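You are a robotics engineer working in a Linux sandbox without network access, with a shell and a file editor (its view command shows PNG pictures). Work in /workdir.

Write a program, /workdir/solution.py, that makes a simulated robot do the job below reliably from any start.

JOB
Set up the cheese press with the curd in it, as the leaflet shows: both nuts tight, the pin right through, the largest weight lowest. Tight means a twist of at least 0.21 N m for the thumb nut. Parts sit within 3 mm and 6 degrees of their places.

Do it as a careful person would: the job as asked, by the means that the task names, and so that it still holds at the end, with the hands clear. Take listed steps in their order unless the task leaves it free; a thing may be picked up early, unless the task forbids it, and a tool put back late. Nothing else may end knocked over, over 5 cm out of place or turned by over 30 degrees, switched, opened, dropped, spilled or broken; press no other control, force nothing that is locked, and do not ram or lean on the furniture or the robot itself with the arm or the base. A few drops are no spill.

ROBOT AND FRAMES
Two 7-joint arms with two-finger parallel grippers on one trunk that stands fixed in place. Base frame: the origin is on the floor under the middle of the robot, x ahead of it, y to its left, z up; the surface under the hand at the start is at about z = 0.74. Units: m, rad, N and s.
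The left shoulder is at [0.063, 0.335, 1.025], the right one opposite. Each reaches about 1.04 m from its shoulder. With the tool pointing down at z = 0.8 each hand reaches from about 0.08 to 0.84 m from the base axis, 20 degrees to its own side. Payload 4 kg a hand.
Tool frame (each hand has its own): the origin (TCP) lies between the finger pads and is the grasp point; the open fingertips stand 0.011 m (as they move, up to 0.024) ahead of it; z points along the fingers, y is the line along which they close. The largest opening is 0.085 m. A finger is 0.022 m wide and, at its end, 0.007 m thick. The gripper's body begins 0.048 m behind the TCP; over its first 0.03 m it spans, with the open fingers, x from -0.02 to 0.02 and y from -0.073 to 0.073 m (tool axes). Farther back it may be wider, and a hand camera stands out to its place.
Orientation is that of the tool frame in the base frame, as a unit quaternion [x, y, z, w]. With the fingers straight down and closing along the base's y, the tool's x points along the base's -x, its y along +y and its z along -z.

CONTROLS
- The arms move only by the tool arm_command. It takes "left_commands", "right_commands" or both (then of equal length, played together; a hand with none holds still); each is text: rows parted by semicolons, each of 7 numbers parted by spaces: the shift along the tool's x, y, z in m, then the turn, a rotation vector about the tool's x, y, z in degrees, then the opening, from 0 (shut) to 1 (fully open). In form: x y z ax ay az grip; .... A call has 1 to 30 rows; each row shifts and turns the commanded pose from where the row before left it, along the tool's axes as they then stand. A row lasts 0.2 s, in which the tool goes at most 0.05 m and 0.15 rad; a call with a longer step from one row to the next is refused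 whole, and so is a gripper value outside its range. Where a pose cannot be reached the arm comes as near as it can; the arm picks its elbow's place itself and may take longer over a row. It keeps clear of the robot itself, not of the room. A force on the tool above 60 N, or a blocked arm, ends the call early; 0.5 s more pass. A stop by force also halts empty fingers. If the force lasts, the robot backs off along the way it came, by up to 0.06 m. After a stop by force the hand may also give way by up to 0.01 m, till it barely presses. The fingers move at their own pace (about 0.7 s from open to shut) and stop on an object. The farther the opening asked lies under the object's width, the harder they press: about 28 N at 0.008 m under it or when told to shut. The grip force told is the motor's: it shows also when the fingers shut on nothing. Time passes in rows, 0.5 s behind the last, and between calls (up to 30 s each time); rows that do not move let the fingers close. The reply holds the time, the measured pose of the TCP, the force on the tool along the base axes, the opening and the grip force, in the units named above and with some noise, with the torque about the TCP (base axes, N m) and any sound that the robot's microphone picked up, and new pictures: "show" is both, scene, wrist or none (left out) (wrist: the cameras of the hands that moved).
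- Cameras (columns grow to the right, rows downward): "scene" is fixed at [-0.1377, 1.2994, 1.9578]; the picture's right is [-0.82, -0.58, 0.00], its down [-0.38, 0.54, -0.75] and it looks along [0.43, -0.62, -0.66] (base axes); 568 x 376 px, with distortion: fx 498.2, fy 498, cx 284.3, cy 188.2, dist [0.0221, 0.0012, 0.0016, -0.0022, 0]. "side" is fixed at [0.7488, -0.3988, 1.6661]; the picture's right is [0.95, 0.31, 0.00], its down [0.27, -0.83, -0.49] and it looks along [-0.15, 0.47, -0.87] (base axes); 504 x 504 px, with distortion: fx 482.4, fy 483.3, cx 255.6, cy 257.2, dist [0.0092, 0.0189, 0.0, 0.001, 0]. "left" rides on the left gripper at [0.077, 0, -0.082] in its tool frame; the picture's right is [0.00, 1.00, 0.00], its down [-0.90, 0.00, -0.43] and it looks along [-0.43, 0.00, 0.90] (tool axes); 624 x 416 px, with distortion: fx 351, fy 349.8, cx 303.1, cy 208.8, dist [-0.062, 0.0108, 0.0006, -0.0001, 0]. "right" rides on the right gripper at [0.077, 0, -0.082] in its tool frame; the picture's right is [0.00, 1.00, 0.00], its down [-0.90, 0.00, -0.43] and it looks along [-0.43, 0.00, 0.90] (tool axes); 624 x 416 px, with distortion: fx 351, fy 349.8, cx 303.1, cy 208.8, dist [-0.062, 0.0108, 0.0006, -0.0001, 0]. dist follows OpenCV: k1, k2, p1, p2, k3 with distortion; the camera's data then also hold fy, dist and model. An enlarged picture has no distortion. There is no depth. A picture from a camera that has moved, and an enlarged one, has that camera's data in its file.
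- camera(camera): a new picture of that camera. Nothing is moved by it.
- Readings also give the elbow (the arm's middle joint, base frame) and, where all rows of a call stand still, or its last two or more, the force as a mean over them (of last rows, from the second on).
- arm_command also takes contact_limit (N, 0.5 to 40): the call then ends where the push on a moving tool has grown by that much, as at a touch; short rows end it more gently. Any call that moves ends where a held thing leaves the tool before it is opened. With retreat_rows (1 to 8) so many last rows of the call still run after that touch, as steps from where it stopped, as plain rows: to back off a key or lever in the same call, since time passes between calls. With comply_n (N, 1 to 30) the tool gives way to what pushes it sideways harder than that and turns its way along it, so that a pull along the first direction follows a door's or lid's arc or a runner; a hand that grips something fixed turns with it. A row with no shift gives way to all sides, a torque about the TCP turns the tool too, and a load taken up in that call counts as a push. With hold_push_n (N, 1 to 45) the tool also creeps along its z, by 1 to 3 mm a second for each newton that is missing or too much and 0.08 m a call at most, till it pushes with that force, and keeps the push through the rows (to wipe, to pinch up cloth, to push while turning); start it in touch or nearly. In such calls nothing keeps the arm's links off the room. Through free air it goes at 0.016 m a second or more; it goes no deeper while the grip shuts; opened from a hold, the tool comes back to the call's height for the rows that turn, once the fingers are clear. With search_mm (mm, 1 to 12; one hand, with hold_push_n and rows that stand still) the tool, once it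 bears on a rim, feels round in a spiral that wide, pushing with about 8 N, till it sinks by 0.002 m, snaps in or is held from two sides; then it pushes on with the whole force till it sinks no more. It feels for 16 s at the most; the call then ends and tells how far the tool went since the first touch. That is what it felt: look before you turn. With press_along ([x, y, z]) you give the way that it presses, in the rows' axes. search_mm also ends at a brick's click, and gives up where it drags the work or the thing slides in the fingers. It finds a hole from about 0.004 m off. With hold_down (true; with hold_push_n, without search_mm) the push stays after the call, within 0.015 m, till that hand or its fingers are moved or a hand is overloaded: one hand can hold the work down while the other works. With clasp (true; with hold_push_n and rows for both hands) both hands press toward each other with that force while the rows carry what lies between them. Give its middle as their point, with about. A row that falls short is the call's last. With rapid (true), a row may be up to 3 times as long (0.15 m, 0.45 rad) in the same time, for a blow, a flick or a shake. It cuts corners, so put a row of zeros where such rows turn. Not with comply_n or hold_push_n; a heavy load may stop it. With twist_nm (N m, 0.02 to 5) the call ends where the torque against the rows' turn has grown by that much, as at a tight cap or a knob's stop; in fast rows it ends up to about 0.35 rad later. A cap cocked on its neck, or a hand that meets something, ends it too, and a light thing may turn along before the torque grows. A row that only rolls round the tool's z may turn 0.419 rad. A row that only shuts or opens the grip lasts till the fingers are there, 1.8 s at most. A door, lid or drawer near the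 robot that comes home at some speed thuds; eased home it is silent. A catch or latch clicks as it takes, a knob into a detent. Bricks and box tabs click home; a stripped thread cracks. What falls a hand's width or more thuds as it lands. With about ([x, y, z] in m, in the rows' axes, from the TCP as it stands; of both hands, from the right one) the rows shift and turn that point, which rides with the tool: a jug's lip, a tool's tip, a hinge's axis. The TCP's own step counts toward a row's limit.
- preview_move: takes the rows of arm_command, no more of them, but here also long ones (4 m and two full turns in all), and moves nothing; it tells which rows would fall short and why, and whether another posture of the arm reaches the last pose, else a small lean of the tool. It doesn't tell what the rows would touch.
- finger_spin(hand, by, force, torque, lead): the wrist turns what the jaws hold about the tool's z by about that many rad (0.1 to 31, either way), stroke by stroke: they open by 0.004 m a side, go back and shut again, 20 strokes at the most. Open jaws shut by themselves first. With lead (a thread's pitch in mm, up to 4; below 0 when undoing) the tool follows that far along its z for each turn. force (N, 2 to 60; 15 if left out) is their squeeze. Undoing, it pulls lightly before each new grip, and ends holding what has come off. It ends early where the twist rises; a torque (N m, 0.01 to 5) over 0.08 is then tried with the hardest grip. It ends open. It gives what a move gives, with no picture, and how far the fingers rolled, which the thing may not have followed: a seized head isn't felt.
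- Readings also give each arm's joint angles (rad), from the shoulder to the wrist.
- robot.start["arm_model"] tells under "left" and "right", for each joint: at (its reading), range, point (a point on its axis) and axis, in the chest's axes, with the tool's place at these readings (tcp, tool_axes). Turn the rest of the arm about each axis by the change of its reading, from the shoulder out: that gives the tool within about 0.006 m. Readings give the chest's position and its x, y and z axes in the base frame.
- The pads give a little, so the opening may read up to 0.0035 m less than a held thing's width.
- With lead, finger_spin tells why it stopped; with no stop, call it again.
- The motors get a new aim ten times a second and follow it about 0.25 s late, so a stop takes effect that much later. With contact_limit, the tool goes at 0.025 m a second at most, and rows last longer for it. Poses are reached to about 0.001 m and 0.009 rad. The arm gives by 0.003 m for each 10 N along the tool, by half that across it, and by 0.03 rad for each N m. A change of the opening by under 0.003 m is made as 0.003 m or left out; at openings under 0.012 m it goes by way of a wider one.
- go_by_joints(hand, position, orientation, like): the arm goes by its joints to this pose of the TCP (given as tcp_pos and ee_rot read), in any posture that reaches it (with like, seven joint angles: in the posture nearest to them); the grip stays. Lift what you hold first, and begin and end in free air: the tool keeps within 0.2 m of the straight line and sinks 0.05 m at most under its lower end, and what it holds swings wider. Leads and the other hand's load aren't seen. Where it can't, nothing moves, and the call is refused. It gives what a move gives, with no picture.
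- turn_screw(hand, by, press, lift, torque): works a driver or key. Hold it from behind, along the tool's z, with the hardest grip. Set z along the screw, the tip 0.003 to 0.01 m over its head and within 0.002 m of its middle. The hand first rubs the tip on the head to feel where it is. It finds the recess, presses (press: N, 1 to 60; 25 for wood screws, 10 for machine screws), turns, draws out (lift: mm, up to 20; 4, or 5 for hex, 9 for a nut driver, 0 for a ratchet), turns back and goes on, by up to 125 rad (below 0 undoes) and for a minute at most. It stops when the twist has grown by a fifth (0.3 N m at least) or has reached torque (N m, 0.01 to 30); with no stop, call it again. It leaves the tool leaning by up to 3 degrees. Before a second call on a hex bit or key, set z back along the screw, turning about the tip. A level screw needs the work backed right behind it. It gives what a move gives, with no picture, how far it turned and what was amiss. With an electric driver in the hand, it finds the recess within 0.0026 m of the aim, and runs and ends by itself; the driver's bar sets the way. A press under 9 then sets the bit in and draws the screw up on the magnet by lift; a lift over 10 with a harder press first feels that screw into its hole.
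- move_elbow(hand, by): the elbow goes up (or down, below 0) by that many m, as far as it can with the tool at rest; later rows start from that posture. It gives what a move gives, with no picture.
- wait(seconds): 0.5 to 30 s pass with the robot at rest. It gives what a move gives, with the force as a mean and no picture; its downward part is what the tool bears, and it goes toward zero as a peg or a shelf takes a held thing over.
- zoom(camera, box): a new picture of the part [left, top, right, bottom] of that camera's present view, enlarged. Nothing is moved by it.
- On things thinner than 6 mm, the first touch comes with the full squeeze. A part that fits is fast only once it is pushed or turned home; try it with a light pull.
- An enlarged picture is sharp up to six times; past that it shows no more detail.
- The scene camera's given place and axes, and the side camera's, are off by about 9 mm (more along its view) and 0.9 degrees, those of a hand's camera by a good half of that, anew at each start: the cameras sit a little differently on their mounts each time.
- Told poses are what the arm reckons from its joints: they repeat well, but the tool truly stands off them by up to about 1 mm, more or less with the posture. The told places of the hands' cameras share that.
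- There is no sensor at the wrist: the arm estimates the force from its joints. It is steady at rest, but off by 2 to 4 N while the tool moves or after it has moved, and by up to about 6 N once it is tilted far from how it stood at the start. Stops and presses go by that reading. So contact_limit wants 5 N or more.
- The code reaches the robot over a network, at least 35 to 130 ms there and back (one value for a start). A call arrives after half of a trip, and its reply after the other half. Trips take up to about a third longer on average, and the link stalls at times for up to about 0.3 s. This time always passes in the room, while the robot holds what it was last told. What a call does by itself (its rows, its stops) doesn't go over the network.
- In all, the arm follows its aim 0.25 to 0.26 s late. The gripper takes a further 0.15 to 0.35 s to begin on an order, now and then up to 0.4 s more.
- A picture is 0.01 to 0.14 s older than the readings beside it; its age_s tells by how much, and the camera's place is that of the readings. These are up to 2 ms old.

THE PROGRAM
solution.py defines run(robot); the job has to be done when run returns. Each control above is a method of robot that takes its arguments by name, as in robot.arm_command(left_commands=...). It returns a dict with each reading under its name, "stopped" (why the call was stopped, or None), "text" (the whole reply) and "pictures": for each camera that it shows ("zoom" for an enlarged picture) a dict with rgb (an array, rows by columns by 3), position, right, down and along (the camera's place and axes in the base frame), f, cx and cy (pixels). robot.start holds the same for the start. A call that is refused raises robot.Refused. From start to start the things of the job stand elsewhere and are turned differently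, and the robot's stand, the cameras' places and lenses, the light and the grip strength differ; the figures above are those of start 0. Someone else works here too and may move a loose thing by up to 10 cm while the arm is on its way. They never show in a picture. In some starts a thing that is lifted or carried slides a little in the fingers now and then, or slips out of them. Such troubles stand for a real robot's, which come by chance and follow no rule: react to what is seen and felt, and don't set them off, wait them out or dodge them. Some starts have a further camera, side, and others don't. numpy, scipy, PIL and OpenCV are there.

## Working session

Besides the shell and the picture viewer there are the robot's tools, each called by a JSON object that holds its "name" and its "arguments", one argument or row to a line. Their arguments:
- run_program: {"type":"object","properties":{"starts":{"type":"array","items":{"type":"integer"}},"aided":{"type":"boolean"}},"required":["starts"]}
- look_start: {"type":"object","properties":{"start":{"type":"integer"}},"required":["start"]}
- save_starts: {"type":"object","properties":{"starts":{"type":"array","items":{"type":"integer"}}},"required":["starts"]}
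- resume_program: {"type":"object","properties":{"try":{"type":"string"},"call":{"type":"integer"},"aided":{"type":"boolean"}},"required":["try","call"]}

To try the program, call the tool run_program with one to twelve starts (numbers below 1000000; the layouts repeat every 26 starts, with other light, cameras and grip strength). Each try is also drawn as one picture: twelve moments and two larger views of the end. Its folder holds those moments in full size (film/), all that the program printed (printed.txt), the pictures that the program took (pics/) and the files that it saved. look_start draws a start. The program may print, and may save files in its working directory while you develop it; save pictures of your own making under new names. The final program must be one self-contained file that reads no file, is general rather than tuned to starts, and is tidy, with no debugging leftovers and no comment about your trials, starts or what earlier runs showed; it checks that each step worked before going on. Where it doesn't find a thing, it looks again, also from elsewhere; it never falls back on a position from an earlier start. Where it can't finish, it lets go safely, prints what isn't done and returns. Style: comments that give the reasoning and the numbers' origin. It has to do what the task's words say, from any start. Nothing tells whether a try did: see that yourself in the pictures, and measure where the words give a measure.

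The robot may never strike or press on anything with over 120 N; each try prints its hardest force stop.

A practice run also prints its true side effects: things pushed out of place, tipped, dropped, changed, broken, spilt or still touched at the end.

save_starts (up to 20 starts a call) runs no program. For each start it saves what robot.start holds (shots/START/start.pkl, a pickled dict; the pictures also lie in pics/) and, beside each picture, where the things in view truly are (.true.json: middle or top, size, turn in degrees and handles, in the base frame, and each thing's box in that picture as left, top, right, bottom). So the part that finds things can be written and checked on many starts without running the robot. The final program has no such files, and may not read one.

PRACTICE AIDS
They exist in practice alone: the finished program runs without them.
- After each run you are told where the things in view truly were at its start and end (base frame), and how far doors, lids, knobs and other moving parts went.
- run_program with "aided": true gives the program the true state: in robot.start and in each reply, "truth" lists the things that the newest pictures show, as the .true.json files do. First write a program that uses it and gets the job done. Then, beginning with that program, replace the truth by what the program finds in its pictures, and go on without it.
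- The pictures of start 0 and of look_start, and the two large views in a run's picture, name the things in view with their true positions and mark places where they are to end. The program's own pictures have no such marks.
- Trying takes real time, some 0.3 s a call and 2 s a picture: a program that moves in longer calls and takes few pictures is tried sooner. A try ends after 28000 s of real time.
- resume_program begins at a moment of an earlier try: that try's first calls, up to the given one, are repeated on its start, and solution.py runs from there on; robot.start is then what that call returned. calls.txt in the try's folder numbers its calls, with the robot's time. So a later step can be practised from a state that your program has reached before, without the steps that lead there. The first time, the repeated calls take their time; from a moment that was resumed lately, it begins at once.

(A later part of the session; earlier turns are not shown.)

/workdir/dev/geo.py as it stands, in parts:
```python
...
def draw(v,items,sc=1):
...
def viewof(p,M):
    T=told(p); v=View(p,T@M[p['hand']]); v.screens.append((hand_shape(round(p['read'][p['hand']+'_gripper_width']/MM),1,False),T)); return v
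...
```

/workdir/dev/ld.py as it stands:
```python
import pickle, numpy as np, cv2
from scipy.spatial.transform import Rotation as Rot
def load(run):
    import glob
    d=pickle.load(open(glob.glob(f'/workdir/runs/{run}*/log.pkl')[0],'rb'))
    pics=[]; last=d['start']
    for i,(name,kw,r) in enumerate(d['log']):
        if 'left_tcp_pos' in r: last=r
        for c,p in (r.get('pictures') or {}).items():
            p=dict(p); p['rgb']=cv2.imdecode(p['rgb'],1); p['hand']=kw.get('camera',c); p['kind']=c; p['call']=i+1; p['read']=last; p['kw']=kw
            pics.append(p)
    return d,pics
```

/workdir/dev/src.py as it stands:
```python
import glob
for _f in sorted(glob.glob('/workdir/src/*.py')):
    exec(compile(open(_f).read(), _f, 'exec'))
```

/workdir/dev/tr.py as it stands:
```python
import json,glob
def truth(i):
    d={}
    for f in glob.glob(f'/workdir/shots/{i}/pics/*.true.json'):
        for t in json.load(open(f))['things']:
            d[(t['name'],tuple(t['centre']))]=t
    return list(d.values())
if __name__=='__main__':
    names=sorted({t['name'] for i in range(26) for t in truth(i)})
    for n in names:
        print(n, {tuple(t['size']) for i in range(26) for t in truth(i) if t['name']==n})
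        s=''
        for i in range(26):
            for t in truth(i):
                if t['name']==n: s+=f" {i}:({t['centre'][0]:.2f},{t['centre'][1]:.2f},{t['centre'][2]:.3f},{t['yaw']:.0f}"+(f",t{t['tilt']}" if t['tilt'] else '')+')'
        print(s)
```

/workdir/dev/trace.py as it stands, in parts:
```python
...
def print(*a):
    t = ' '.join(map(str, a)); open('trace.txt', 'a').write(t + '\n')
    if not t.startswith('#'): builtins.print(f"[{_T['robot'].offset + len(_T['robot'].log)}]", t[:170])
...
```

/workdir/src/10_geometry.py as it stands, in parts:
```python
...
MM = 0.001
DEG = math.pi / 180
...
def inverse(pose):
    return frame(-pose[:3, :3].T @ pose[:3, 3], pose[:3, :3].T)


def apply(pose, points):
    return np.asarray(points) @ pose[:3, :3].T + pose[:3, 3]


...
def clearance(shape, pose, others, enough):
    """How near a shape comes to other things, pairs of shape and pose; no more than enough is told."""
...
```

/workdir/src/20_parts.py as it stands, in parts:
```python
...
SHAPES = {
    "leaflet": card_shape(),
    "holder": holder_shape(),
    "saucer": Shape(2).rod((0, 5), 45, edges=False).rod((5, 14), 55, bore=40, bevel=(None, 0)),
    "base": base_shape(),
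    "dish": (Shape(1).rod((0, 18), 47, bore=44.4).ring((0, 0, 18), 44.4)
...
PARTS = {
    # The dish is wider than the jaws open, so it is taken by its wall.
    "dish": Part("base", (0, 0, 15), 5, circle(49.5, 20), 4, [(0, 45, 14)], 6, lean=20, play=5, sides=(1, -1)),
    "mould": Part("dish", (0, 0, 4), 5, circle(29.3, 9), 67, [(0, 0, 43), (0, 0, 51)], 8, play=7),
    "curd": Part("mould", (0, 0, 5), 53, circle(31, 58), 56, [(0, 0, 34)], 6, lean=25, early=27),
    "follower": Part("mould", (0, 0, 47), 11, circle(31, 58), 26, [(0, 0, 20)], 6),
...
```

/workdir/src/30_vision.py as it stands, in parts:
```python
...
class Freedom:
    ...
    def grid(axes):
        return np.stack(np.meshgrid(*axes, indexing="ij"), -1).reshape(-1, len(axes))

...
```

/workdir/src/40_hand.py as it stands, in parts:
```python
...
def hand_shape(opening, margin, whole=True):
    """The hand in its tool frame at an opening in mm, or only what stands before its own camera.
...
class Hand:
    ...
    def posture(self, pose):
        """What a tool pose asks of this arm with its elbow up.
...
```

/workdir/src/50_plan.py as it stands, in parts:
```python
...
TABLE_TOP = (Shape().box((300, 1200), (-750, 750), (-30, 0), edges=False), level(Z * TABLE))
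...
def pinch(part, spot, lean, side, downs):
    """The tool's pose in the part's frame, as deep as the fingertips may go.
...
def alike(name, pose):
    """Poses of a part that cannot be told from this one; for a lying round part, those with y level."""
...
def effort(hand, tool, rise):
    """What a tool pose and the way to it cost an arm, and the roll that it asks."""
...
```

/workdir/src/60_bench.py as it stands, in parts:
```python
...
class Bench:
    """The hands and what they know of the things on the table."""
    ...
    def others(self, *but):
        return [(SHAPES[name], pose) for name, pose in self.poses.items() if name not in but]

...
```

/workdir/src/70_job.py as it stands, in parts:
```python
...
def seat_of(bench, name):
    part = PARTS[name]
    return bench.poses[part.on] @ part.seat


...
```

{"name": "run_program", "arguments": {
  "starts": [0,10,13,14,17,22,24,25,4,5]
}}

```text
start 0: the program ran to its end; ended at 108 s after 42 calls; force stops 0; side effects: none; picture: runs/032_start0/film.png
truly, at the start (base frame, m): cheese press base middle [0.744, 0.165, 0.812], turned -66.0 degrees; whey dish middle [0.649, 0.447, 0.749], turned -90.0 degrees; cheese mould middle [0.679, 0.602, 0.769], turned 83.0 degrees; round of curd middle [0.816, 0.409, 0.766], turned -92.0 degrees; wooden follower middle [0.58, 0.574, 0.754], turned 35.0 degrees; head rail middle [0.497, 0.272, 0.772], turned -107.0 degrees; press plunger middle [0.592, -0.152, 0.771], turned -126.0 degrees; press arm middle [0.58, 0.147, 0.769], turned -90.0 degrees; pivot pin middle [0.816, -0.18, 0.747], turned -108.0 degrees; large iron weight middle [0.76, -0.238, 0.746], turned -77.0 degrees; middle iron weight middle [0.594, -0.055, 0.746],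 turned -12.0 degrees; small iron weight middle [0.668, -0.176, 0.746], turned 118.0 degrees; thumb nut middle [0.488, 0.416, 0.747], turned -79.0 degrees; thumb nut middle [0.466, -0.102, 0.747], turned 82.0 degrees; pin holder middle [0.815, -0.115, 0.753], turned -56.0 degrees; curd saucer middle [0.816, 0.409, 0.747], turned -92.0 degrees
truly, at the end (base frame, m): cheese press base middle [0.744, 0.165, 0.812], turned -66.0 degrees; whey dish middle [0.649, 0.447, 0.749], turned -90.0 degrees; cheese mould middle [0.679, 0.602, 0.769], turned 83.0 degrees; round of curd middle [0.816, 0.409, 0.766], turned -92.0 degrees; wooden follower middle [0.58, 0.574, 0.754], turned 35.0 degrees; head rail middle [0.497, 0.272, 0.772], turned -107.0 degrees; press plunger middle [0.592, -0.152, 0.771], turned -126.0 degrees; press arm middle [0.58, 0.147, 0.769], turned -90.0 degrees; pivot pin middle [0.817, -0.18, 0.747], turned -108.0 degrees; large iron weight middle [0.76, -0.238, 0.746], turned -77.0 degrees; middle iron weight middle [0.594, -0.055, 0.746], turned -12.0 degrees; small iron weight middle [0.668, -0.176, 0.746], turned 118.0 degrees; thumb nut middle [0.488, 0.416, 0.747], turned -79.0 degrees; thumb nut middle [0.466, -0.102, 0.747], turned 82.0 degrees; pin holder middle [0.815, -0.115, 0.753], turned -56.0 degrees; leaflet middle [0.999, 0.209, 0.873], turned -94.0 degrees
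[25] missing []

start 10: the program ran to its end; ended at 81 s after 29 calls; force stops 0; side effects: none; picture: runs/032_start10/film.png
truly, at the start (base frame, m): cheese press base middle [0.743, 0.102, 0.812], turned -83.0 degrees; whey dish middle [0.594, 0.365, 0.749], turned -65.0 degrees; cheese mould middle [0.575, 0.566, 0.769], turned 68.0 degrees; round of curd middle [0.786, 0.391, 0.766], turned -77.0 degrees; wooden follower middle [0.816, 0.517, 0.754], turned 156.0 degrees; head rail middle [0.472, 0.24, 0.772], turned 95.0 degrees; press plunger middle [0.583, -0.091, 0.771], turned 93.0 degrees; press arm middle [0.578, 0.105, 0.769], turned -88.0 degrees; pivot pin middle [0.835, -0.24, 0.747], turned -161.0 degrees; large iron weight middle [0.611, -0.266, 0.746], turned 132.0 degrees; middle iron weight middle [0.674, -0.143, 0.746], turned -39.0 degrees; small iron weight middle [0.546, -0.149, 0.746], turned 7.0 degrees; thumb nut middle [0.475, 0.386, 0.747], turned -125.0 degrees; thumb nut middle [0.491, -0.126, 0.747], turned 99.0 degrees; curd saucer middle [0.786, 0.391, 0.747], turned -77.0 degrees
truly, at the end (base frame, m): cheese press base middle [0.743, 0.102, 0.812], turned -83.0 degrees; whey dish middle [0.594, 0.365, 0.749], turned -65.0 degrees; cheese mould middle [0.575, 0.566, 0.769], turned 68.0 degrees; round of curd middle [0.786, 0.391, 0.766], turned -77.0 degrees; wooden follower middle [0.816, 0.517, 0.754], turned 156.0 degrees; head rail middle [0.472, 0.24, 0.772], turned 95.0 degrees; press plunger middle [0.583, -0.091, 0.771], turned 93.0 degrees; press arm middle [0.578, 0.105, 0.769], turned -88.0 degrees; pivot pin middle [0.835, -0.24, 0.747], turned -161.0 degrees; large iron weight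 middle [0.611, -0.266, 0.746], turned 132.0 degrees; middle iron weight middle [0.674, -0.143, 0.746], turned -39.0 degrees; small iron weight middle [0.546, -0.149, 0.746], turned 7.0 degrees; thumb nut middle [0.475, 0.386, 0.747], turned -125.0 degrees; thumb nut middle [0.491, -0.126, 0.747], turned 99.0 degrees; pin holder middle [0.77, -0.208, 0.753], turned -58.0 degrees; leaflet middle [1.011, 0.168, 0.873], turned -84.0 degrees
[25] missing []
[29] GAVE UP neither hand can get at the pin

start 13: the program ran to its end; ended at 79 s after 29 calls; force stops 0; side effects: none; picture: runs/032_start13/film.png
truly, at the start (base frame, m): cheese press base middle [0.744, 0.115, 0.812], turned -89.0 degrees; whey dish middle [0.688, 0.369, 0.749], turned -70.0 degrees; cheese mould middle [0.681, 0.533, 0.769], turned 125.0 degrees; round of curd middle [0.833, 0.384, 0.766], turned -84.0 degrees; wooden follower middle [0.581, 0.485, 0.754], turned 88.0 degrees; head rail middle [0.543, 0.189, 0.772], turned 80.0 degrees; press plunger middle [0.696, -0.186, 0.771], turned -12.0 degrees; press arm middle [0.623, 0.112, 0.769], turned -92.0 degrees; pivot pin middle [0.892, -0.189, 0.747], turned 154.0 degrees; large iron weight middle [0.747, -0.402, 0.746], turned -133.0 degrees; middle iron weight middle [0.72, -0.105, 0.746], turned 15.0 degrees; small iron weight middle [0.721, -0.278, 0.746], turned -168.0 degrees; thumb nut middle [0.588, 0.372, 0.747], turned 146.0 degrees; thumb nut middle [0.525, -0.079, 0.747], turned -89.0 degrees; pin holder middle [0.802, -0.16, 0.753], turned -90.0 degrees
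truly, at the end (base frame, m): cheese press base middle [0.744, 0.115, 0.812], turned -89.0 degrees; whey dish middle [0.688, 0.369, 0.749], turned -70.0 degrees; cheese mould middle [0.681, 0.533, 0.769], turned 125.0 degrees; round of curd middle [0.833, 0.384, 0.766], turned -84.0 degrees; wooden follower middle [0.581, 0.485, 0.754], turned 88.0 degrees; head rail middle [0.543, 0.189, 0.772], turned 80.0 degrees; press plunger middle [0.696, -0.186, 0.771], turned -12.0 degrees; press arm middle [0.623, 0.112, 0.769], turned -92.0 degrees; pivot pin middle [0.892, -0.189, 0.747], turned 154.0 degrees; large iron weight middle [0.747, -0.402, 0.746], turned -133.0 degrees; middle iron weight middle [0.72, -0.105, 0.746], turned 15.0 degrees; small iron weight middle [0.721, -0.278, 0.746], turned -168.0 degrees; thumb nut middle [0.588, 0.372, 0.747], turned 146.0 degrees; thumb nut middle [0.525, -0.079, 0.747], turned -89.0 degrees; pin holder middle [0.802, -0.16, 0.753], turned -90.0 degrees; leaflet middle [1.04, 0.085, 0.873], turned -97.0 degrees
[25] missing ['saucer']
[29] GAVE UP neither hand can get at the pin

start 14: the program ran to its end; ended at 105 s after 42 calls; force stops 0; side effects: none; picture: runs/032_start14/film.png
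truly, at the start (base frame, m): cheese press base middle [0.636, 0.121, 0.812], turned -94.0 degrees; whey dish middle [0.58, 0.354, 0.749], turned -91.0 degrees; cheese mould middle [0.772, 0.212, 0.769], turned -156.0 degrees; round of curd middle [0.737, 0.379, 0.766], turned -78.0 degrees; wooden follower middle [0.443, 0.38, 0.754], turned 10.0 degrees; head rail middle [0.448, 0.217, 0.772], turned -78.0 degrees; press plunger middle [0.487, -0.147, 0.771], turned -122.0 degrees; press arm middle [0.53, 0.097, 0.769], turned -90.0 degrees; pivot pin middle [0.834, -0.104, 0.747], turned 119.0 degrees; large iron weight middle [0.599, -0.257, 0.746], turned 25.0 degrees; middle iron weight middle [0.554, -0.097, 0.746], turned 102.0 degrees; small iron weight middle [0.487, -0.262, 0.746], turned -122.0 degrees; thumb nut middle [0.539, 0.484, 0.747], turned -105.0 degrees; thumb nut middle [0.442, -0.096, 0.747], turned -18.0 degrees; curd saucer middle [0.737, 0.379, 0.747], turned -78.0 degrees
truly, at the end (base frame, m): cheese press base middle [0.636, 0.121, 0.812], turned -94.0 degrees; whey dish middle [0.58, 0.354, 0.749], turned -91.0 degrees; cheese mould middle [0.772, 0.212, 0.769], turned -156.0 degrees; round of curd middle [0.737, 0.379, 0.766], turned -78.0 degrees; wooden follower middle [0.443, 0.38, 0.754], turned 10.0 degrees; head rail middle [0.448, 0.217, 0.772], turned -78.0 degrees; press plunger middle [0.487, -0.147, 0.771], turned -122.0 degrees; press arm middle [0.53, 0.097, 0.769], turned -90.0 degrees; pivot pin middle [0.835, -0.104, 0.747], turned 119.0 degrees; large iron weight middle [0.599, -0.257, 0.746], turned 25.0 degrees; middle iron weight middle [0.554, -0.097, 0.746], turned 102.0 degrees; small iron weight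 middle [0.487, -0.262, 0.746], turned -122.0 degrees; thumb nut middle [0.539, 0.484, 0.747], turned -105.0 degrees; thumb nut middle [0.442, -0.096, 0.747], turned -18.0 degrees; pin holder middle [0.786, -0.057, 0.753], turned -76.0 degrees; leaflet middle [0.964, 0.161, 0.873], turned -90.0 degrees
[25] missing []

start 17: the program ran to its end; ended at 105 s after 42 calls; force stops 0; side effects: none; picture: runs/032_start17/film.png
truly, at the start (base frame, m): cheese press base middle [0.728, -0.056, 0.812], turned -82.0 degrees; whey dish middle [0.63, 0.207, 0.749], turned -99.0 degrees; cheese mould middle [0.563, 0.4, 0.769], turned -151.0 degrees; round of curd middle [0.781, 0.251, 0.766], turned -98.0 degrees; wooden follower middle [0.837, 0.397, 0.754], turned -174.0 degrees; head rail middle [0.503, 0.076, 0.772], turned -85.0 degrees; press plunger middle [0.531, -0.27, 0.771], turned -30.0 degrees; press arm middle [0.605, -0.062, 0.769], turned -89.0 degrees; pivot pin middle [0.766, -0.345, 0.753], turned 164.0 degrees; large iron weight middle [0.637, -0.466, 0.746], turned 89.0 degrees; middle iron weight middle [0.668, -0.322, 0.746], turned -155.0 degrees; small iron weight middle [0.518, -0.401, 0.746], turned -35.0 degrees; thumb nut middle [0.583, 0.122, 0.747], turned -88.0 degrees; thumb nut middle [0.491, -0.174, 0.747], turned -36.0 degrees; pin holder middle [0.795, -0.299, 0.753], turned -97.0 degrees
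truly, at the end (base frame, m): cheese press base middle [0.728, -0.056, 0.812], turned -82.0 degrees; whey dish middle [0.63, 0.207, 0.749], turned -99.0 degrees; cheese mould middle [0.563, 0.4, 0.769], turned -151.0 degrees; round of curd middle [0.781, 0.251, 0.766], turned -98.0 degrees; wooden follower middle [0.837, 0.397, 0.754], turned -174.0 degrees; head rail middle [0.503, 0.076, 0.772], turned -85.0 degrees; press plunger middle [0.531, -0.27, 0.771], turned -30.0 degrees; press arm middle [0.605, -0.062, 0.769], turned -89.0 degrees; pivot pin middle [0.766, -0.345, 0.753], turned 163.0 degrees; large iron weight middle [0.637, -0.466, 0.746], turned 89.0 degrees; middle iron weight middle [0.668, -0.322, 0.746], turned -155.0 degrees; small iron weight middle [0.518, -0.401, 0.746], turned -35.0 degrees; thumb nut middle [0.583, 0.122, 0.747], turned -88.0 degrees; thumb nut middle [0.491, -0.174, 0.747], turned -36.0 degrees; pin holder middle [0.795, -0.299, 0.753], turned -97.0 degrees; leaflet middle [0.988, -0.054, 0.873], turned -101.0 degrees
[25] missing ['rail', 'holder']

start 22: the program ran to its end; ended at 79 s after 29 calls; force stops 0; side effects: none; picture: runs/032_start22/film.png
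truly, at the start (base frame, m): cheese press base middle [0.717, 0.105, 0.812], turned -62.0 degrees; whey dish middle [0.527, 0.494, 0.749], turned -96.0 degrees; cheese mould middle [0.663, 0.55, 0.769], turned -75.0 degrees; round of curd middle [0.753, 0.363, 0.766], turned -109.0 degrees; wooden follower middle [0.865, 0.492, 0.754], turned 111.0 degrees; head rail middle [0.487, 0.232, 0.772], turned -82.0 degrees; press plunger middle [0.49, 0.061, 0.771], turned 108.0 degrees; press arm middle [0.553, 0.218, 0.769], turned 91.0 degrees; pivot pin middle [0.819, -0.212, 0.747], turned 9.0 degrees; large iron weight middle [0.639, -0.278, 0.746], turned 113.0 degrees; middle iron weight middle [0.642, -0.119, 0.746], turned 94.0 degrees; small iron weight middle [0.535, -0.254, 0.746], turned -104.0 degrees; thumb nut middle [0.635, 0.417, 0.747], turned 60.0 degrees; thumb nut middle [0.483, -0.131, 0.747], turned 30.0 degrees; curd saucer middle [0.753, 0.363, 0.747], turned -109.0 degrees
truly, at the end (base frame, m): cheese press base middle [0.717, 0.105, 0.812], turned -62.0 degrees; whey dish middle [0.527, 0.494, 0.749], turned -96.0 degrees; cheese mould middle [0.663, 0.55, 0.769], turned -75.0 degrees; round of curd middle [0.753, 0.363, 0.766], turned -109.0 degrees; wooden follower middle [0.865, 0.492, 0.754], turned 111.0 degrees; head rail middle [0.487, 0.232, 0.772], turned -82.0 degrees; press plunger middle [0.49, 0.061, 0.771], turned 108.0 degrees; press arm middle [0.553, 0.218, 0.769], turned 91.0 degrees; pivot pin middle [0.819, -0.212, 0.747], turned 9.0 degrees; large iron weight middle [0.639, -0.278, 0.746], turned 113.0 degrees; middle iron weight middle [0.642, -0.119, 0.746], turned 94.0 degrees; small iron weight middle [0.535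, -0.254, 0.746], turned -104.0 degrees; thumb nut middle [0.635, 0.417, 0.747], turned 60.0 degrees; thumb nut middle [0.483, -0.131, 0.747], turned 30.0 degrees; pin holder middle [0.752, -0.16, 0.753], turned -90.0 degrees; leaflet middle [1.003, 0.143, 0.873], turned -86.0 degrees
[25] missing []
[29] GAVE UP neither hand can get at the pin

start 24: the program ran to its end; ended at 79 s after 29 calls; force stops 0; side effects: none; picture: runs/032_start24/film.png
truly, at the start (base frame, m): cheese press base middle [0.734, 0.009, 0.812], turned 101.0 degrees; whey dish middle [0.55, 0.351, 0.749], turned 79.0 degrees; cheese mould middle [0.865, 0.419, 0.769], turned -90.0 degrees; round of curd middle [0.764, 0.256, 0.766], turned -87.0 degrees; wooden follower middle [0.756, 0.386, 0.754], turned -70.0 degrees; head rail middle [0.527, 0.042, 0.772], turned -89.0 degrees; press plunger middle [0.463, -0.29, 0.771], turned 19.0 degrees; press arm middle [0.602, 0.0, 0.769], turned -92.0 degrees; pivot pin middle [0.654, -0.238, 0.747], turned 49.0 degrees; large iron weight middle [0.61, -0.371, 0.746], turned -127.0 degrees; middle iron weight middle [0.51, -0.207, 0.746], turned 79.0 degrees; small iron weight middle [0.532, -0.358, 0.746], turned 115.0 degrees; thumb nut middle [0.477, 0.187, 0.747], turned 72.0 degrees; thumb nut middle [0.493, -0.129, 0.747], turned 117.0 degrees; pin holder middle [0.752, -0.26, 0.753], turned -90.0 degrees; curd saucer middle [0.764, 0.256, 0.747], turned -87.0 degrees
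truly, at the end (base frame, m): cheese press base middle [0.734, 0.009, 0.812], turned 101.0 degrees; whey dish middle [0.55, 0.351, 0.749], turned 79.0 degrees; cheese mould middle [0.865, 0.419, 0.769], turned -90.0 degrees; round of curd middle [0.764, 0.256, 0.766], turned -87.0 degrees; wooden follower middle [0.756, 0.386, 0.754], turned -70.0 degrees; head rail middle [0.527, 0.042, 0.772], turned -89.0 degrees; press plunger middle [0.463, -0.29, 0.771], turned 19.0 degrees; press arm middle [0.602, 0.0, 0.769], turned -92.0 degrees; pivot pin middle [0.654, -0.238, 0.747], turned 49.0 degrees; large iron weight middle [0.61, -0.371, 0.746], turned -127.0 degrees; middle iron weight middle [0.51, -0.207, 0.746], turned 79.0 degrees; small iron weight middle [0.532, -0.358, 0.746], turned 115.0 degrees; thumb nut middle [0.477, 0.187, 0.747], turned 72.0 degrees; thumb nut middle [0.493, -0.129, 0.747], turned 117.0 degrees; pin holder middle [0.752, -0.26, 0.753], turned -90.0 degrees; leaflet middle [0.983, 0.058, 0.873], turned -78.0 degrees
[25] missing ['large weight']
[29] GAVE UP neither hand can get at the pin

start 25: the program ran to its end; ended at 80 s after 29 calls; force stops 0; side effects: none; picture: runs/032_start25/film.png
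truly, at the start (base frame, m): cheese press base middle [0.635, 0.084, 0.812], turned -86.0 degrees; whey dish middle [0.377, 0.489, 0.749], turned -68.0 degrees; cheese mould middle [0.632, 0.569, 0.769], turned 164.0 degrees; round of curd middle [0.716, 0.371, 0.766], turned -89.0 degrees; wooden follower middle [0.466, 0.307, 0.754], turned 80.0 degrees; head rail middle [0.427, 0.123, 0.772], turned 92.0 degrees; press plunger middle [0.476, -0.085, 0.771], turned -14.0 degrees; press arm middle [0.512, 0.1, 0.769], turned -91.0 degrees; pivot pin middle [0.685, -0.202, 0.747], turned 65.0 degrees; large iron weight middle [0.675, -0.297, 0.746], turned 100.0 degrees; middle iron weight middle [0.524, -0.182, 0.746], turned 24.0 degrees; small iron weight middle [0.463, -0.266, 0.746], turned -9.0 degrees; thumb nut middle [0.388, 0.395, 0.747], turned -13.0 degrees; thumb nut middle [0.364, -0.149, 0.747], turned -16.0 degrees; pin holder middle [0.717, -0.152, 0.753], turned -113.0 degrees; curd saucer middle [0.716, 0.371, 0.747], turned -89.0 degrees
truly, at the end (base frame, m): cheese press base middle [0.635, 0.084, 0.812], turned -86.0 degrees; whey dish middle [0.377, 0.489, 0.749], turned -68.0 degrees; cheese mould middle [0.632, 0.569, 0.769], turned 164.0 degrees; round of curd middle [0.716, 0.371, 0.766], turned -89.0 degrees; wooden follower middle [0.466, 0.307, 0.754], turned 80.0 degrees; head rail middle [0.427, 0.123, 0.772], turned 92.0 degrees; press plunger middle [0.476, -0.085, 0.771], turned -14.0 degrees; press arm middle [0.512, 0.1, 0.769], turned -91.0 degrees; pivot pin middle [0.685, -0.202, 0.747], turned 65.0 degrees; large iron weight middle [0.675, -0.297, 0.746], turned 100.0 degrees; middle iron weight middle [0.524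, -0.182, 0.746], turned 24.0 degrees; small iron weight middle [0.463, -0.266, 0.746], turned -9.0 degrees; thumb nut middle [0.388, 0.395, 0.747], turned -13.0 degrees; thumb nut middle [0.364, -0.149, 0.747], turned -16.0 degrees; pin holder middle [0.717, -0.152, 0.753], turned -113.0 degrees; leaflet middle [0.883, 0.073, 0.873], turned -88.0 degrees
[25] missing []
[29] GAVE UP neither hand can get at the pin

start 4: the program ran to its end; ended at 102 s after 42 calls; force stops 0; side effects: none; picture: runs/032_start4/film.png
truly, at the start (base frame, m): cheese press base middle [0.665, 0.115, 0.812], turned -85.0 degrees; whey dish middle [0.513, 0.331, 0.749], turned -16.0 degrees; cheese mould middle [0.497, 0.475, 0.769], turned -62.0 degrees; round of curd middle [0.686, 0.408, 0.766], turned -76.0 degrees; wooden follower middle [0.812, 0.403, 0.754], turned 42.0 degrees; head rail middle [0.414, 0.152, 0.772], turned -91.0 degrees; press plunger middle [0.639, -0.126, 0.771], turned 165.0 degrees; press arm middle [0.526, 0.03, 0.769], turned -97.0 degrees; pivot pin middle [0.708, -0.155, 0.76], turned -102.0 degrees; large iron weight middle [0.666, -0.268, 0.746], turned -34.0 degrees; middle iron weight middle [0.628, -0.181, 0.746], turned 175.0 degrees; small iron weight middle [0.468, -0.159, 0.746], turned -65.0 degrees; thumb nut middle [0.536, 0.23, 0.747], turned -2.0 degrees; thumb nut middle [0.435, -0.08, 0.747], turned 4.0 degrees; curd saucer middle [0.686, 0.408, 0.747], turned -76.0 degrees; pin holder middle [0.712, -0.131, 0.753], turned -102.0 degrees
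truly, at the end (base frame, m): cheese press base middle [0.665, 0.115, 0.812], turned -85.0 degrees; whey dish middle [0.513, 0.331, 0.749], turned -16.0 degrees; cheese mould middle [0.497, 0.475, 0.769], turned -62.0 degrees; round of curd middle [0.686, 0.408, 0.766], turned -76.0 degrees; wooden follower middle [0.812, 0.403, 0.754], turned 42.0 degrees; head rail middle [0.414, 0.152, 0.772], turned -91.0 degrees; press plunger middle [0.639, -0.126, 0.771], turned 165.0 degrees; press arm middle [0.526, 0.03, 0.769], turned -97.0 degrees; pivot pin middle [0.709, -0.156, 0.76], turned -101.0 degrees; large iron weight middle [0.666, -0.268, 0.746], turned -34.0 degrees; middle iron weight middle [0.628, -0.181, 0.746], turned 175.0 degrees; small iron weight middle [0.468, -0.159, 0.746], turned -65.0 degrees; thumb nut middle [0.536, 0.23, 0.747], turned -2.0 degrees; thumb nut middle [0.435, -0.08, 0.747], turned 4.0 degrees; pin holder middle [0.712, -0.131, 0.753], turned -102.0 degrees; leaflet middle [0.923, 0.055, 0.873], turned -75.0 degrees
[25] missing []

start 5: the program ran to its end; ended at 104 s after 42 calls; force stops 0; side effects: none; picture: runs/032_start5/film.png
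truly, at the start (base frame, m): cheese press base middle [0.649, 0.01, 0.812], turned -86.0 degrees; whey dish middle [0.596, 0.261, 0.749], turned -30.0 degrees; cheese mould middle [0.63, 0.469, 0.769], turned 179.0 degrees; round of curd middle [0.738, 0.281, 0.766], turned -97.0 degrees; wooden follower middle [0.47, 0.367, 0.754], turned -151.0 degrees; head rail middle [0.47, 0.103, 0.772], turned 91.0 degrees; press plunger middle [0.481, -0.148, 0.771], turned 20.0 degrees; press arm middle [0.538, -0.019, 0.769], turned -89.0 degrees; pivot pin middle [0.818, -0.265, 0.75], turned 100.0 degrees; large iron weight middle [0.614, -0.335, 0.746], turned 133.0 degrees; middle iron weight middle [0.549, -0.226, 0.746], turned -73.0 degrees; small iron weight middle [0.49, -0.334, 0.746], turned -116.0 degrees; thumb nut middle [0.426, 0.285, 0.747], turned -50.0 degrees; thumb nut middle [0.462, -0.246, 0.747], turned 56.0 degrees; pin holder middle [0.778, -0.266, 0.753], turned -80.0 degrees; curd saucer middle [0.738, 0.281, 0.747], turned -97.0 degrees
truly, at the end (base frame, m): cheese press base middle [0.649, 0.01, 0.812], turned -86.0 degrees; whey dish middle [0.596, 0.261, 0.749], turned -30.0 degrees; cheese mould middle [0.63, 0.469, 0.769], turned 179.0 degrees; round of curd middle [0.738, 0.281, 0.766], turned -97.0 degrees; wooden follower middle [0.47, 0.367, 0.754], turned -151.0 degrees; head rail middle [0.47, 0.103, 0.772], turned 91.0 degrees; press plunger middle [0.481, -0.148, 0.771], turned 20.0 degrees; press arm middle [0.538, -0.019, 0.769], turned -89.0 degrees; pivot pin middle [0.818, -0.265, 0.75], turned 100.0 degrees; large iron weight middle [0.614, -0.335, 0.746], turned 133.0 degrees; middle iron weight middle [0.549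, -0.226, 0.746], turned -73.0 degrees; small iron weight middle [0.49, -0.334, 0.746], turned -116.0 degrees; thumb nut middle [0.426, 0.285, 0.747], turned -50.0 degrees; thumb nut middle [0.462, -0.246, 0.747], turned 56.0 degrees; pin holder middle [0.778, -0.266, 0.753], turned -80.0 degrees; leaflet middle [0.966, 0.023, 0.873], turned -93.0 degrees
[25] missing []
```

```bash
cd /workdir; for s in 0 10 13 14 17 22 24 25 4 5; do echo -n "$s: "; grep '#25 survey' runs/032_start$s/trace.txt | sed -E 's/#25 survey ([a-z]{3})[a-z ]*: ([0-9.]+).*/\1 \2/' | tr '\n' ' ' | sed 's/0\././g'; echo; grep -v '#25 survey' runs/032_start$s/trace.txt | grep -E 'survey|plan|shut|held' | cut -c1-120; done; cat > dev/t_pin.py <<'P'
exec(open('/workdir/dev/geo.py').read())
def trace(*a): pass
class R: pass
def benchof(run,snap='dish'):
    d,pics=load(run); s=pickle.load(open(glob.glob(f'/workdir/runs/{run}/snaps.pkl')[0],'rb'))[snap]
    r=R(); r.start=d['start']; B=Bench(r); vars(B).update(s['bench'])
    for h,e in zip(B.hands,s['hands']): h.mount=e['mount']
    return B,d,pics
if __name__=='__main__':
  for i in (10,13,22,24,25):
    B,d,pics=benchof(f'032_start{i}'); W=B.poses; n='pin'
    for k in list(PARTS)[:9]: W[k]=seat_of(B,k)
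    part=PARTS[n]; P=W[n]; rel=inverse(W['holder'])@P
    print(i,n,'at',P[:3,3]*1000,'axis',P[:3,2],'in holder',rel[:3,3]*1000,rel[:3,2])
    for P in (W[n],seat_of(B,n)):
      floor = apply(P, SHAPES[n].wires)[:, 2].min(); rows=[]
      for spot,lean,side in itertools.product(part.spots,part.leans,part.sides):
        for pose in alike(n,P):
            tool=pose@pinch(part,spot,lean,side,[(-pose[2,:3],apply(pose,spot)[2]-floor-2.3*MM),(part.down,part.dip)])
            e=min(effort(h,tool,.07*Z)[0] for h in B.hands)
            if tool[2,2]<-.5:
                sh=hand_shape(round(part.opening/MM),2)
                c={k:clearance(sh,tool,[(SHAPES[k],v)],.01)*1000 for k,v in W.items()}; c['table']=clearance(sh,tool,[TABLE_TOP],.01)*1000
                k=min(c,key=c.get); rows.append((e<math.inf,round(c[k],1),k,round(e,1),round(lean/DEG),side,round(min(h.posture(tool).stretch for h in B.hands),3)))
      print('   ',sorted(rows,reverse=True)[:2], 'least stretch', min(r[-1] for r in rows))
P
python dev/t_pin.py | sed 's/np.float64//g;s/np.True_/T/g;s/np.False_/F/g'
```

```text
0: bas .70 lea .80 rai .79 arm .88 dis .79 mou .82 sau .44 cur .62 fol .87 hol .70 lar .68 mid .67 plu .82 fir .83 sec .76 sma .68 pin .53 
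#29 survey pin: 0.63 657 [827.3 -183.3 746.8] yaw -7 tilt 90
#29 plan pin: right relay cost 3.5 lean 23 take [687.2 50.1 33.2] put [602.6 38.9 -47.0]
#36 shut pin: t 99 off [0.3 0.5 -0.3] [-0.2 0.1 -0.2] F [-1.7 1.2 2.3] w 14.9 sq 28 
#39 held pin: 0.94 156 [0.3 0.2 -0.7] [-0.0 -1.1 0.0] z 32.4 tilt 87.5
10: bas .83 lea .79 rai .77 arm .86 dis .72 mou .76 sau .43 cur .63 fol .79 hol .73 lar .71 mid .66 plu .83 fir .81 sec .75 sma .71 pin .53 
#29 survey pin: 0.64 676 [831.0 -230.3 747.0] yaw -70 tilt 89
13: bas .87 lea .80 rai .79 arm .85 dis .75 mou .72 sau .39 cur .65 fol .82 hol .72 lar .68 mid .67 plu .78 fir .77 sec .76 sma .72 pin .54 
#29 survey pin: 0.59 671 [895.8 -178.0 747.3] yaw -172 tilt 90
14: bas .66 lea .67 rai .69 arm .69 dis .76 mou .64 sau .52 cur .63 fol .87 hol .63 lar .73 mid .62 plu .81 fir .81 sec .79 sma .73 pin .51 
#29 survey pin: 0.73 655 [843.7 -97.4 747.4] yaw -154 tilt 89
#29 plan pin: right relay cost 4.8 lean 23 take [711.1 54.6 -15.1] put [622.4 55.1 -82.3]
#36 shut pin: t 96 off [0.6 0.4 0.3] [0.0 -0.2 -0.1] F [-0.1 1.9 0.2] w 14.8 sq 45 
#39 held pin: 0.95 149 [0.8 -0.1 -0.5] [0.0 -0.6 -0.0] z 34.1 tilt 87.8
17: bas .81 lea .76 rai .32 arm .89 dis .75 mou .76 sau .58 cur .66 fol .83 hol .14 lar .70 mid .65 plu .79 fir .80 sec .80 sma .75 pin .56 
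#29 survey pin: 0.48 672 [769.6 -334.1 759.0] yaw 75 tilt 112
#29 plan pin: right direct cost 3.5 lean 15 take [706.8 75.6 102.9] put [690.3 70.7 28.5]
#36 shut pin: t 96 off [0.2 -0.4 -0.1] [-0.2 -0.0 -0.2] F [-0.5 1.0 1.8] w 14.9 sq 27 
#39 held pin: 0.71 316 [0.3 0.3 0.0] [-0.0 0.1 0.0] z 43.2 tilt 111.9
22: bas .73 lea .71 rai .73 arm .73 dis .73 mou .71 sau .53 cur .63 fol .75 hol .75 lar .63 mid .64 plu .79 fir .77 sec .75 sma .66 pin .55 
#29 survey pin: 0.51 721 [821.1 -224.3 747.1] yaw 99 tilt 89
24: bas .82 lea .77 rai .74 arm .85 dis .69 mou .68 sau .51 cur .41 fol .80 hol .76 lar .32 mid .64 plu .80 fir .76 sec .76 sma .71 pin .63 
#29 survey pin: 0.63 670 [663.2 -245.7 748.5] yaw 135 tilt 88
25: bas .85 lea .60 rai .82 arm .81 dis .66 mou .63 sau .52 cur .55 fol .83 hol .70 lar .68 mid .69 plu .80 fir .76 sec .75 sma .75 pin .54 
#29 survey pin: 0.71 655 [695.8 -207.0 748.2] yaw 156 tilt 90
4: bas .84 lea .60 rai .86 arm .80 dis .76 mou .68 sau .53 cur .57 fol .81 hol .72 lar .68 mid .59 plu .80 fir .80 sec .78 sma .73 pin .51 
#29 survey pin: 0.62 484 [678.5 -149.6 760.8] yaw 168 tilt 90
#29 plan pin: right relay cost 0.4 lean 0 take [661.7 65.9 27.6] put [663.2 64.6 -41.7]
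#36 shut pin: t 94 off [0.1 -0.0 0.1] [-0.0 -0.2 -0.1] F [0.4 -0.6 0.9] w 14.9 sq 28 
#39 held pin: 0.77 147 [-1.8 0.1 1.1] [-0.0 -2.2 0.0] z 42.5 tilt 91.0
5: bas .86 lea .59 rai .81 arm .80 dis .71 mou .77 sau .65 cur .66 fol .79 hol .71 lar .61 mid .66 plu .79 fir .80 sec .72 sma .66 pin .55 
#29 survey pin: 0.66 645 [829.9 -264.1 749.5] yaw -167 tilt 85
#29 plan pin: right relay cost 2.4 lean 23 take [686.0 51.2 -6.2] put [505.1 32.0 -60.8]
#36 shut pin: t 95 off [-0.1 0.2 0.2] [-0.1 0.1 0.1] F [-0.2 -1.7 0.0] w 14.7 sq 28 
#39 held pin: 0.93 184 [-0.1 0.0 0.1] [0.0 -2.2 0.0] z 34.6 tilt 82.8
10 pin at [ 831.02 -230.31  746.96] axis [ 0.31 -0.95  0.02] in holder [51.14 40.12  6.96] [ 0.97 -0.24  0.02]
    [(False, (-3.5), 'holder', inf, 45, 1, (0.848)), (False, (-3.5), 'holder', inf, 45, -1, (0.848))] least stretch 0.757
    [(True, 10.0, 'base', 10.1, -45, 1, (0.432)), (True, 10.0, 'base', 8.4, -38, 1, (0.471))] least stretch 0.432
13 pin at [ 895.83 -177.96  747.26] axis [-0.43 -0.9   0.  ] in holder [17.9  95.2   7.26] [ 0.9  -0.43  0.  ]
    [(False, (2.7), 'table', inf, 7, 1, (0.837)), (False, (2.7), 'table', inf, 7, 1, (0.835))] least stretch 0.742
    [(True, 10.0, 'base', 5.1, -45, -1, (0.434)), (True, 10.0, 'base', 3.5, -38, -1, (0.474))] least stretch 0.434
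22 pin at [ 821.08 -224.27  747.1 ] axis [-0.16  0.99  0.02] in holder [63.67 68.5   7.1 ] [-0.99 -0.16  0.02]
    [(False, (2.3), 'table', inf, 22, 1, (0.774)), (False, (2.3), 'table', inf, 22, -1, (0.774))] least stretch 0.77
    [(True, 10.0, 'base', 9.9, -45, 1, (0.44)), (True, 10.0, 'base', 6.9, -38, 1, (0.465))] least stretch 0.44
24 pin at [ 663.17 -245.69  748.46] axis [-0.75  0.66  0.03] in holder [-14.47 -89.39   8.46] [-0.66 -0.75  0.03]
    [(True, (3.7), 'table', 0.3, 7, -1, (0.598)), (True, (3.7), 'table', 0.1, 7, 1, (0.598))] least stretch 0.496
    [(True, (1.0), 'rail', 1.3, 22, 1, (0.665)), (True, (-1.4), 'rail', 2.2, 30, 1, (0.622))] least stretch 0.536
25 pin at [ 695.85 -206.97  748.16] axis [-0.91  0.42  0.01] in holder [58.75  2.08  8.16] [-0.03 -1.    0.01]
    [(True, (-3.4), 'holder', 9.8, 45, -1, (0.485)), (True, (-3.4), 'holder', 5.0, 45, 1, (0.485))] least stretch 0.485
    [(True, 10.0, 'base', 9.9, -45, 1, (0.342)), (True, 10.0, 'base', 6.9, -38, 1, (0.381))] least stretch 0.342
```

```bash
cd /workdir; grep -E 'survey (rail|holder|leaf|arm|second|first)' runs/032_start17/trace.txt; grep -E 'survey (large|curd|sauc|leaf|mid)' runs/032_start24/trace.txt; cat > dev/t_sv.py <<'P'
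exec(open('/workdir/dev/t_pin.py').read().split("if __name__")[0])
ims=[]
for run,ks in (('032_start17',(2,3,6,7)),('032_start24',(1,4))):
    B,d,pics=benchof(run); M={h.side:h.mount for h in B.hands}
    vs=[viewof(p,M) for p in pics if p['kind']!='zoom']
    for k in ks:
        ims.append(draw(vs[k],[(SHAPES[n],p,B.others(n)) for n,p in B.poses.items()]))
grid(ims,3,sc=.85)
P
python dev/t_sv.py
```

```text
#25 survey leaflet: 0.76 381 [890.5 -35.1 751.0] yaw -11 tilt 55
#25 survey rail: 0.32 3938 [607.7 -10.9 740.0] yaw 90 tilt 0
#25 survey arm: 0.89 3601 [602.9 74.6 740.0] yaw -89 tilt 0
#25 survey holder: 0.14 1452 [666.2 709.8 740.0] yaw -96 tilt 0
#25 survey first nut: 0.80 982 [491.1 -173.7 740.0] yaw 0 tilt 0
#25 survey second nut: 0.80 1567 [582.6 121.3 740.0] yaw 0 tilt 0
#25 survey leaflet: 0.77 395 [887.3 38.1 751.0] yaw 13 tilt 55
#25 survey saucer: 0.51 460 [765.0 255.6 740.0] yaw 0 tilt 0
#25 survey curd: 0.41 1491 [611.2 -371.2 745.0] yaw 0 tilt 0
#25 survey large weight: 0.32 1907 [508.9 -202.6 740.0] yaw 0 tilt 0
#25 survey middle weight: 0.64 1651 [509.4 -207.0 740.0] yaw 0 tilt 0
```

View /workdir/dev/v.png

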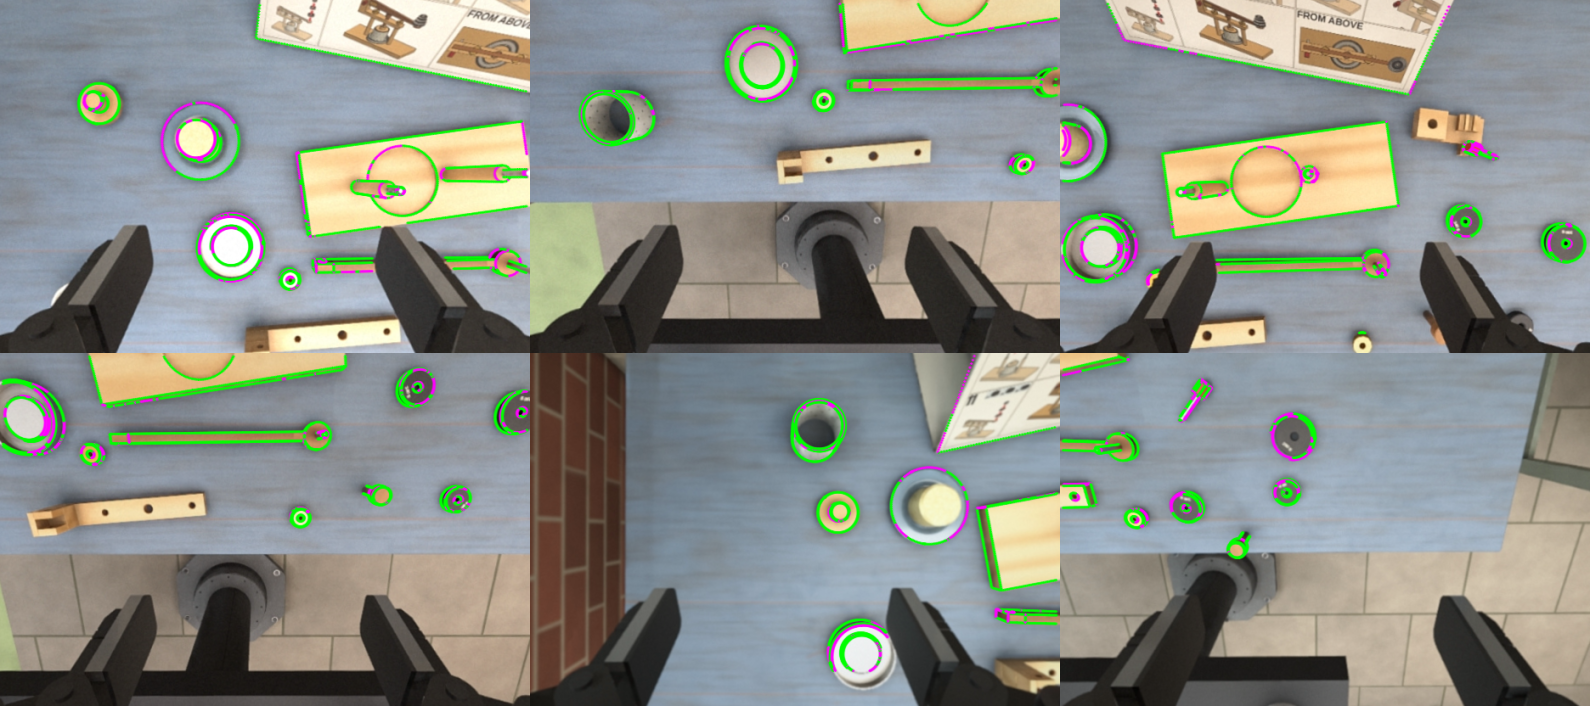

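```bash
cd /workdir; ls; ls src dev; wc -l src/*.py; cat dev/build.sh dev/b
```

```text
__pycache__
dev
pics
runs
shots
solution.py
src
start0
dev:
b
ba.py
ba009.pkl
build.sh
geo.py
jf.py
jf2.py
jf3.py
jf4.py
jfL.pkl
kin.py
ld.py
lg.py
lib0.py
log.py
m0.png
m12.png
m18.png
m24.png
m6.png
models0.py
mont.py
mz.py
resume.pkl
roll.pkl
rs.py
s18.png
s7.png
src.py
sub.py
t1.py
t2.py
t_curd.py
t_pin.py
t_plan.py
t_plan2.py
t_stud.py
t_sv.py
t_votes.py
t_w.py
tg.py
tr.py
trace.py
v.png
x_exp.py
x_job.py
x_pins.py
x_survey.py

src:
00_head.py
10_geometry.py
20_parts.py
30_vision.py
40_hand.py
50_plan.py
60_bench.py
65_nuts.py
70_job.py
   16 src/00_head.py
  219 src/10_geometry.py
  171 src/20_parts.py
  267 src/30_vision.py
  251 src/40_hand.py
   96 src/50_plan.py
  218 src/60_bench.py
   73 src/65_nuts.py
  249 src/70_job.py
 1560 total
#!/bin/bash
# build.sh [extra files]: concatenates src (and dev-only extras) into solution.py
cd /workdir
python - "$@" <<'P'
import sys,glob
open('solution.py','w').write('\n\n\n'.join(open(f).read().strip('\n') for f in sorted(glob.glob('src/*.py'))+sys.argv[1:]).replace('\n\n\n# ------','\n\n\n# ------')+'\n')
P
python -m py_compile solution.py && wc -l solution.py
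#!/bin/bash
/workdir/dev/build.sh dev/log.py dev/trace.py dev/x_job.py dev/x_exp.py
```

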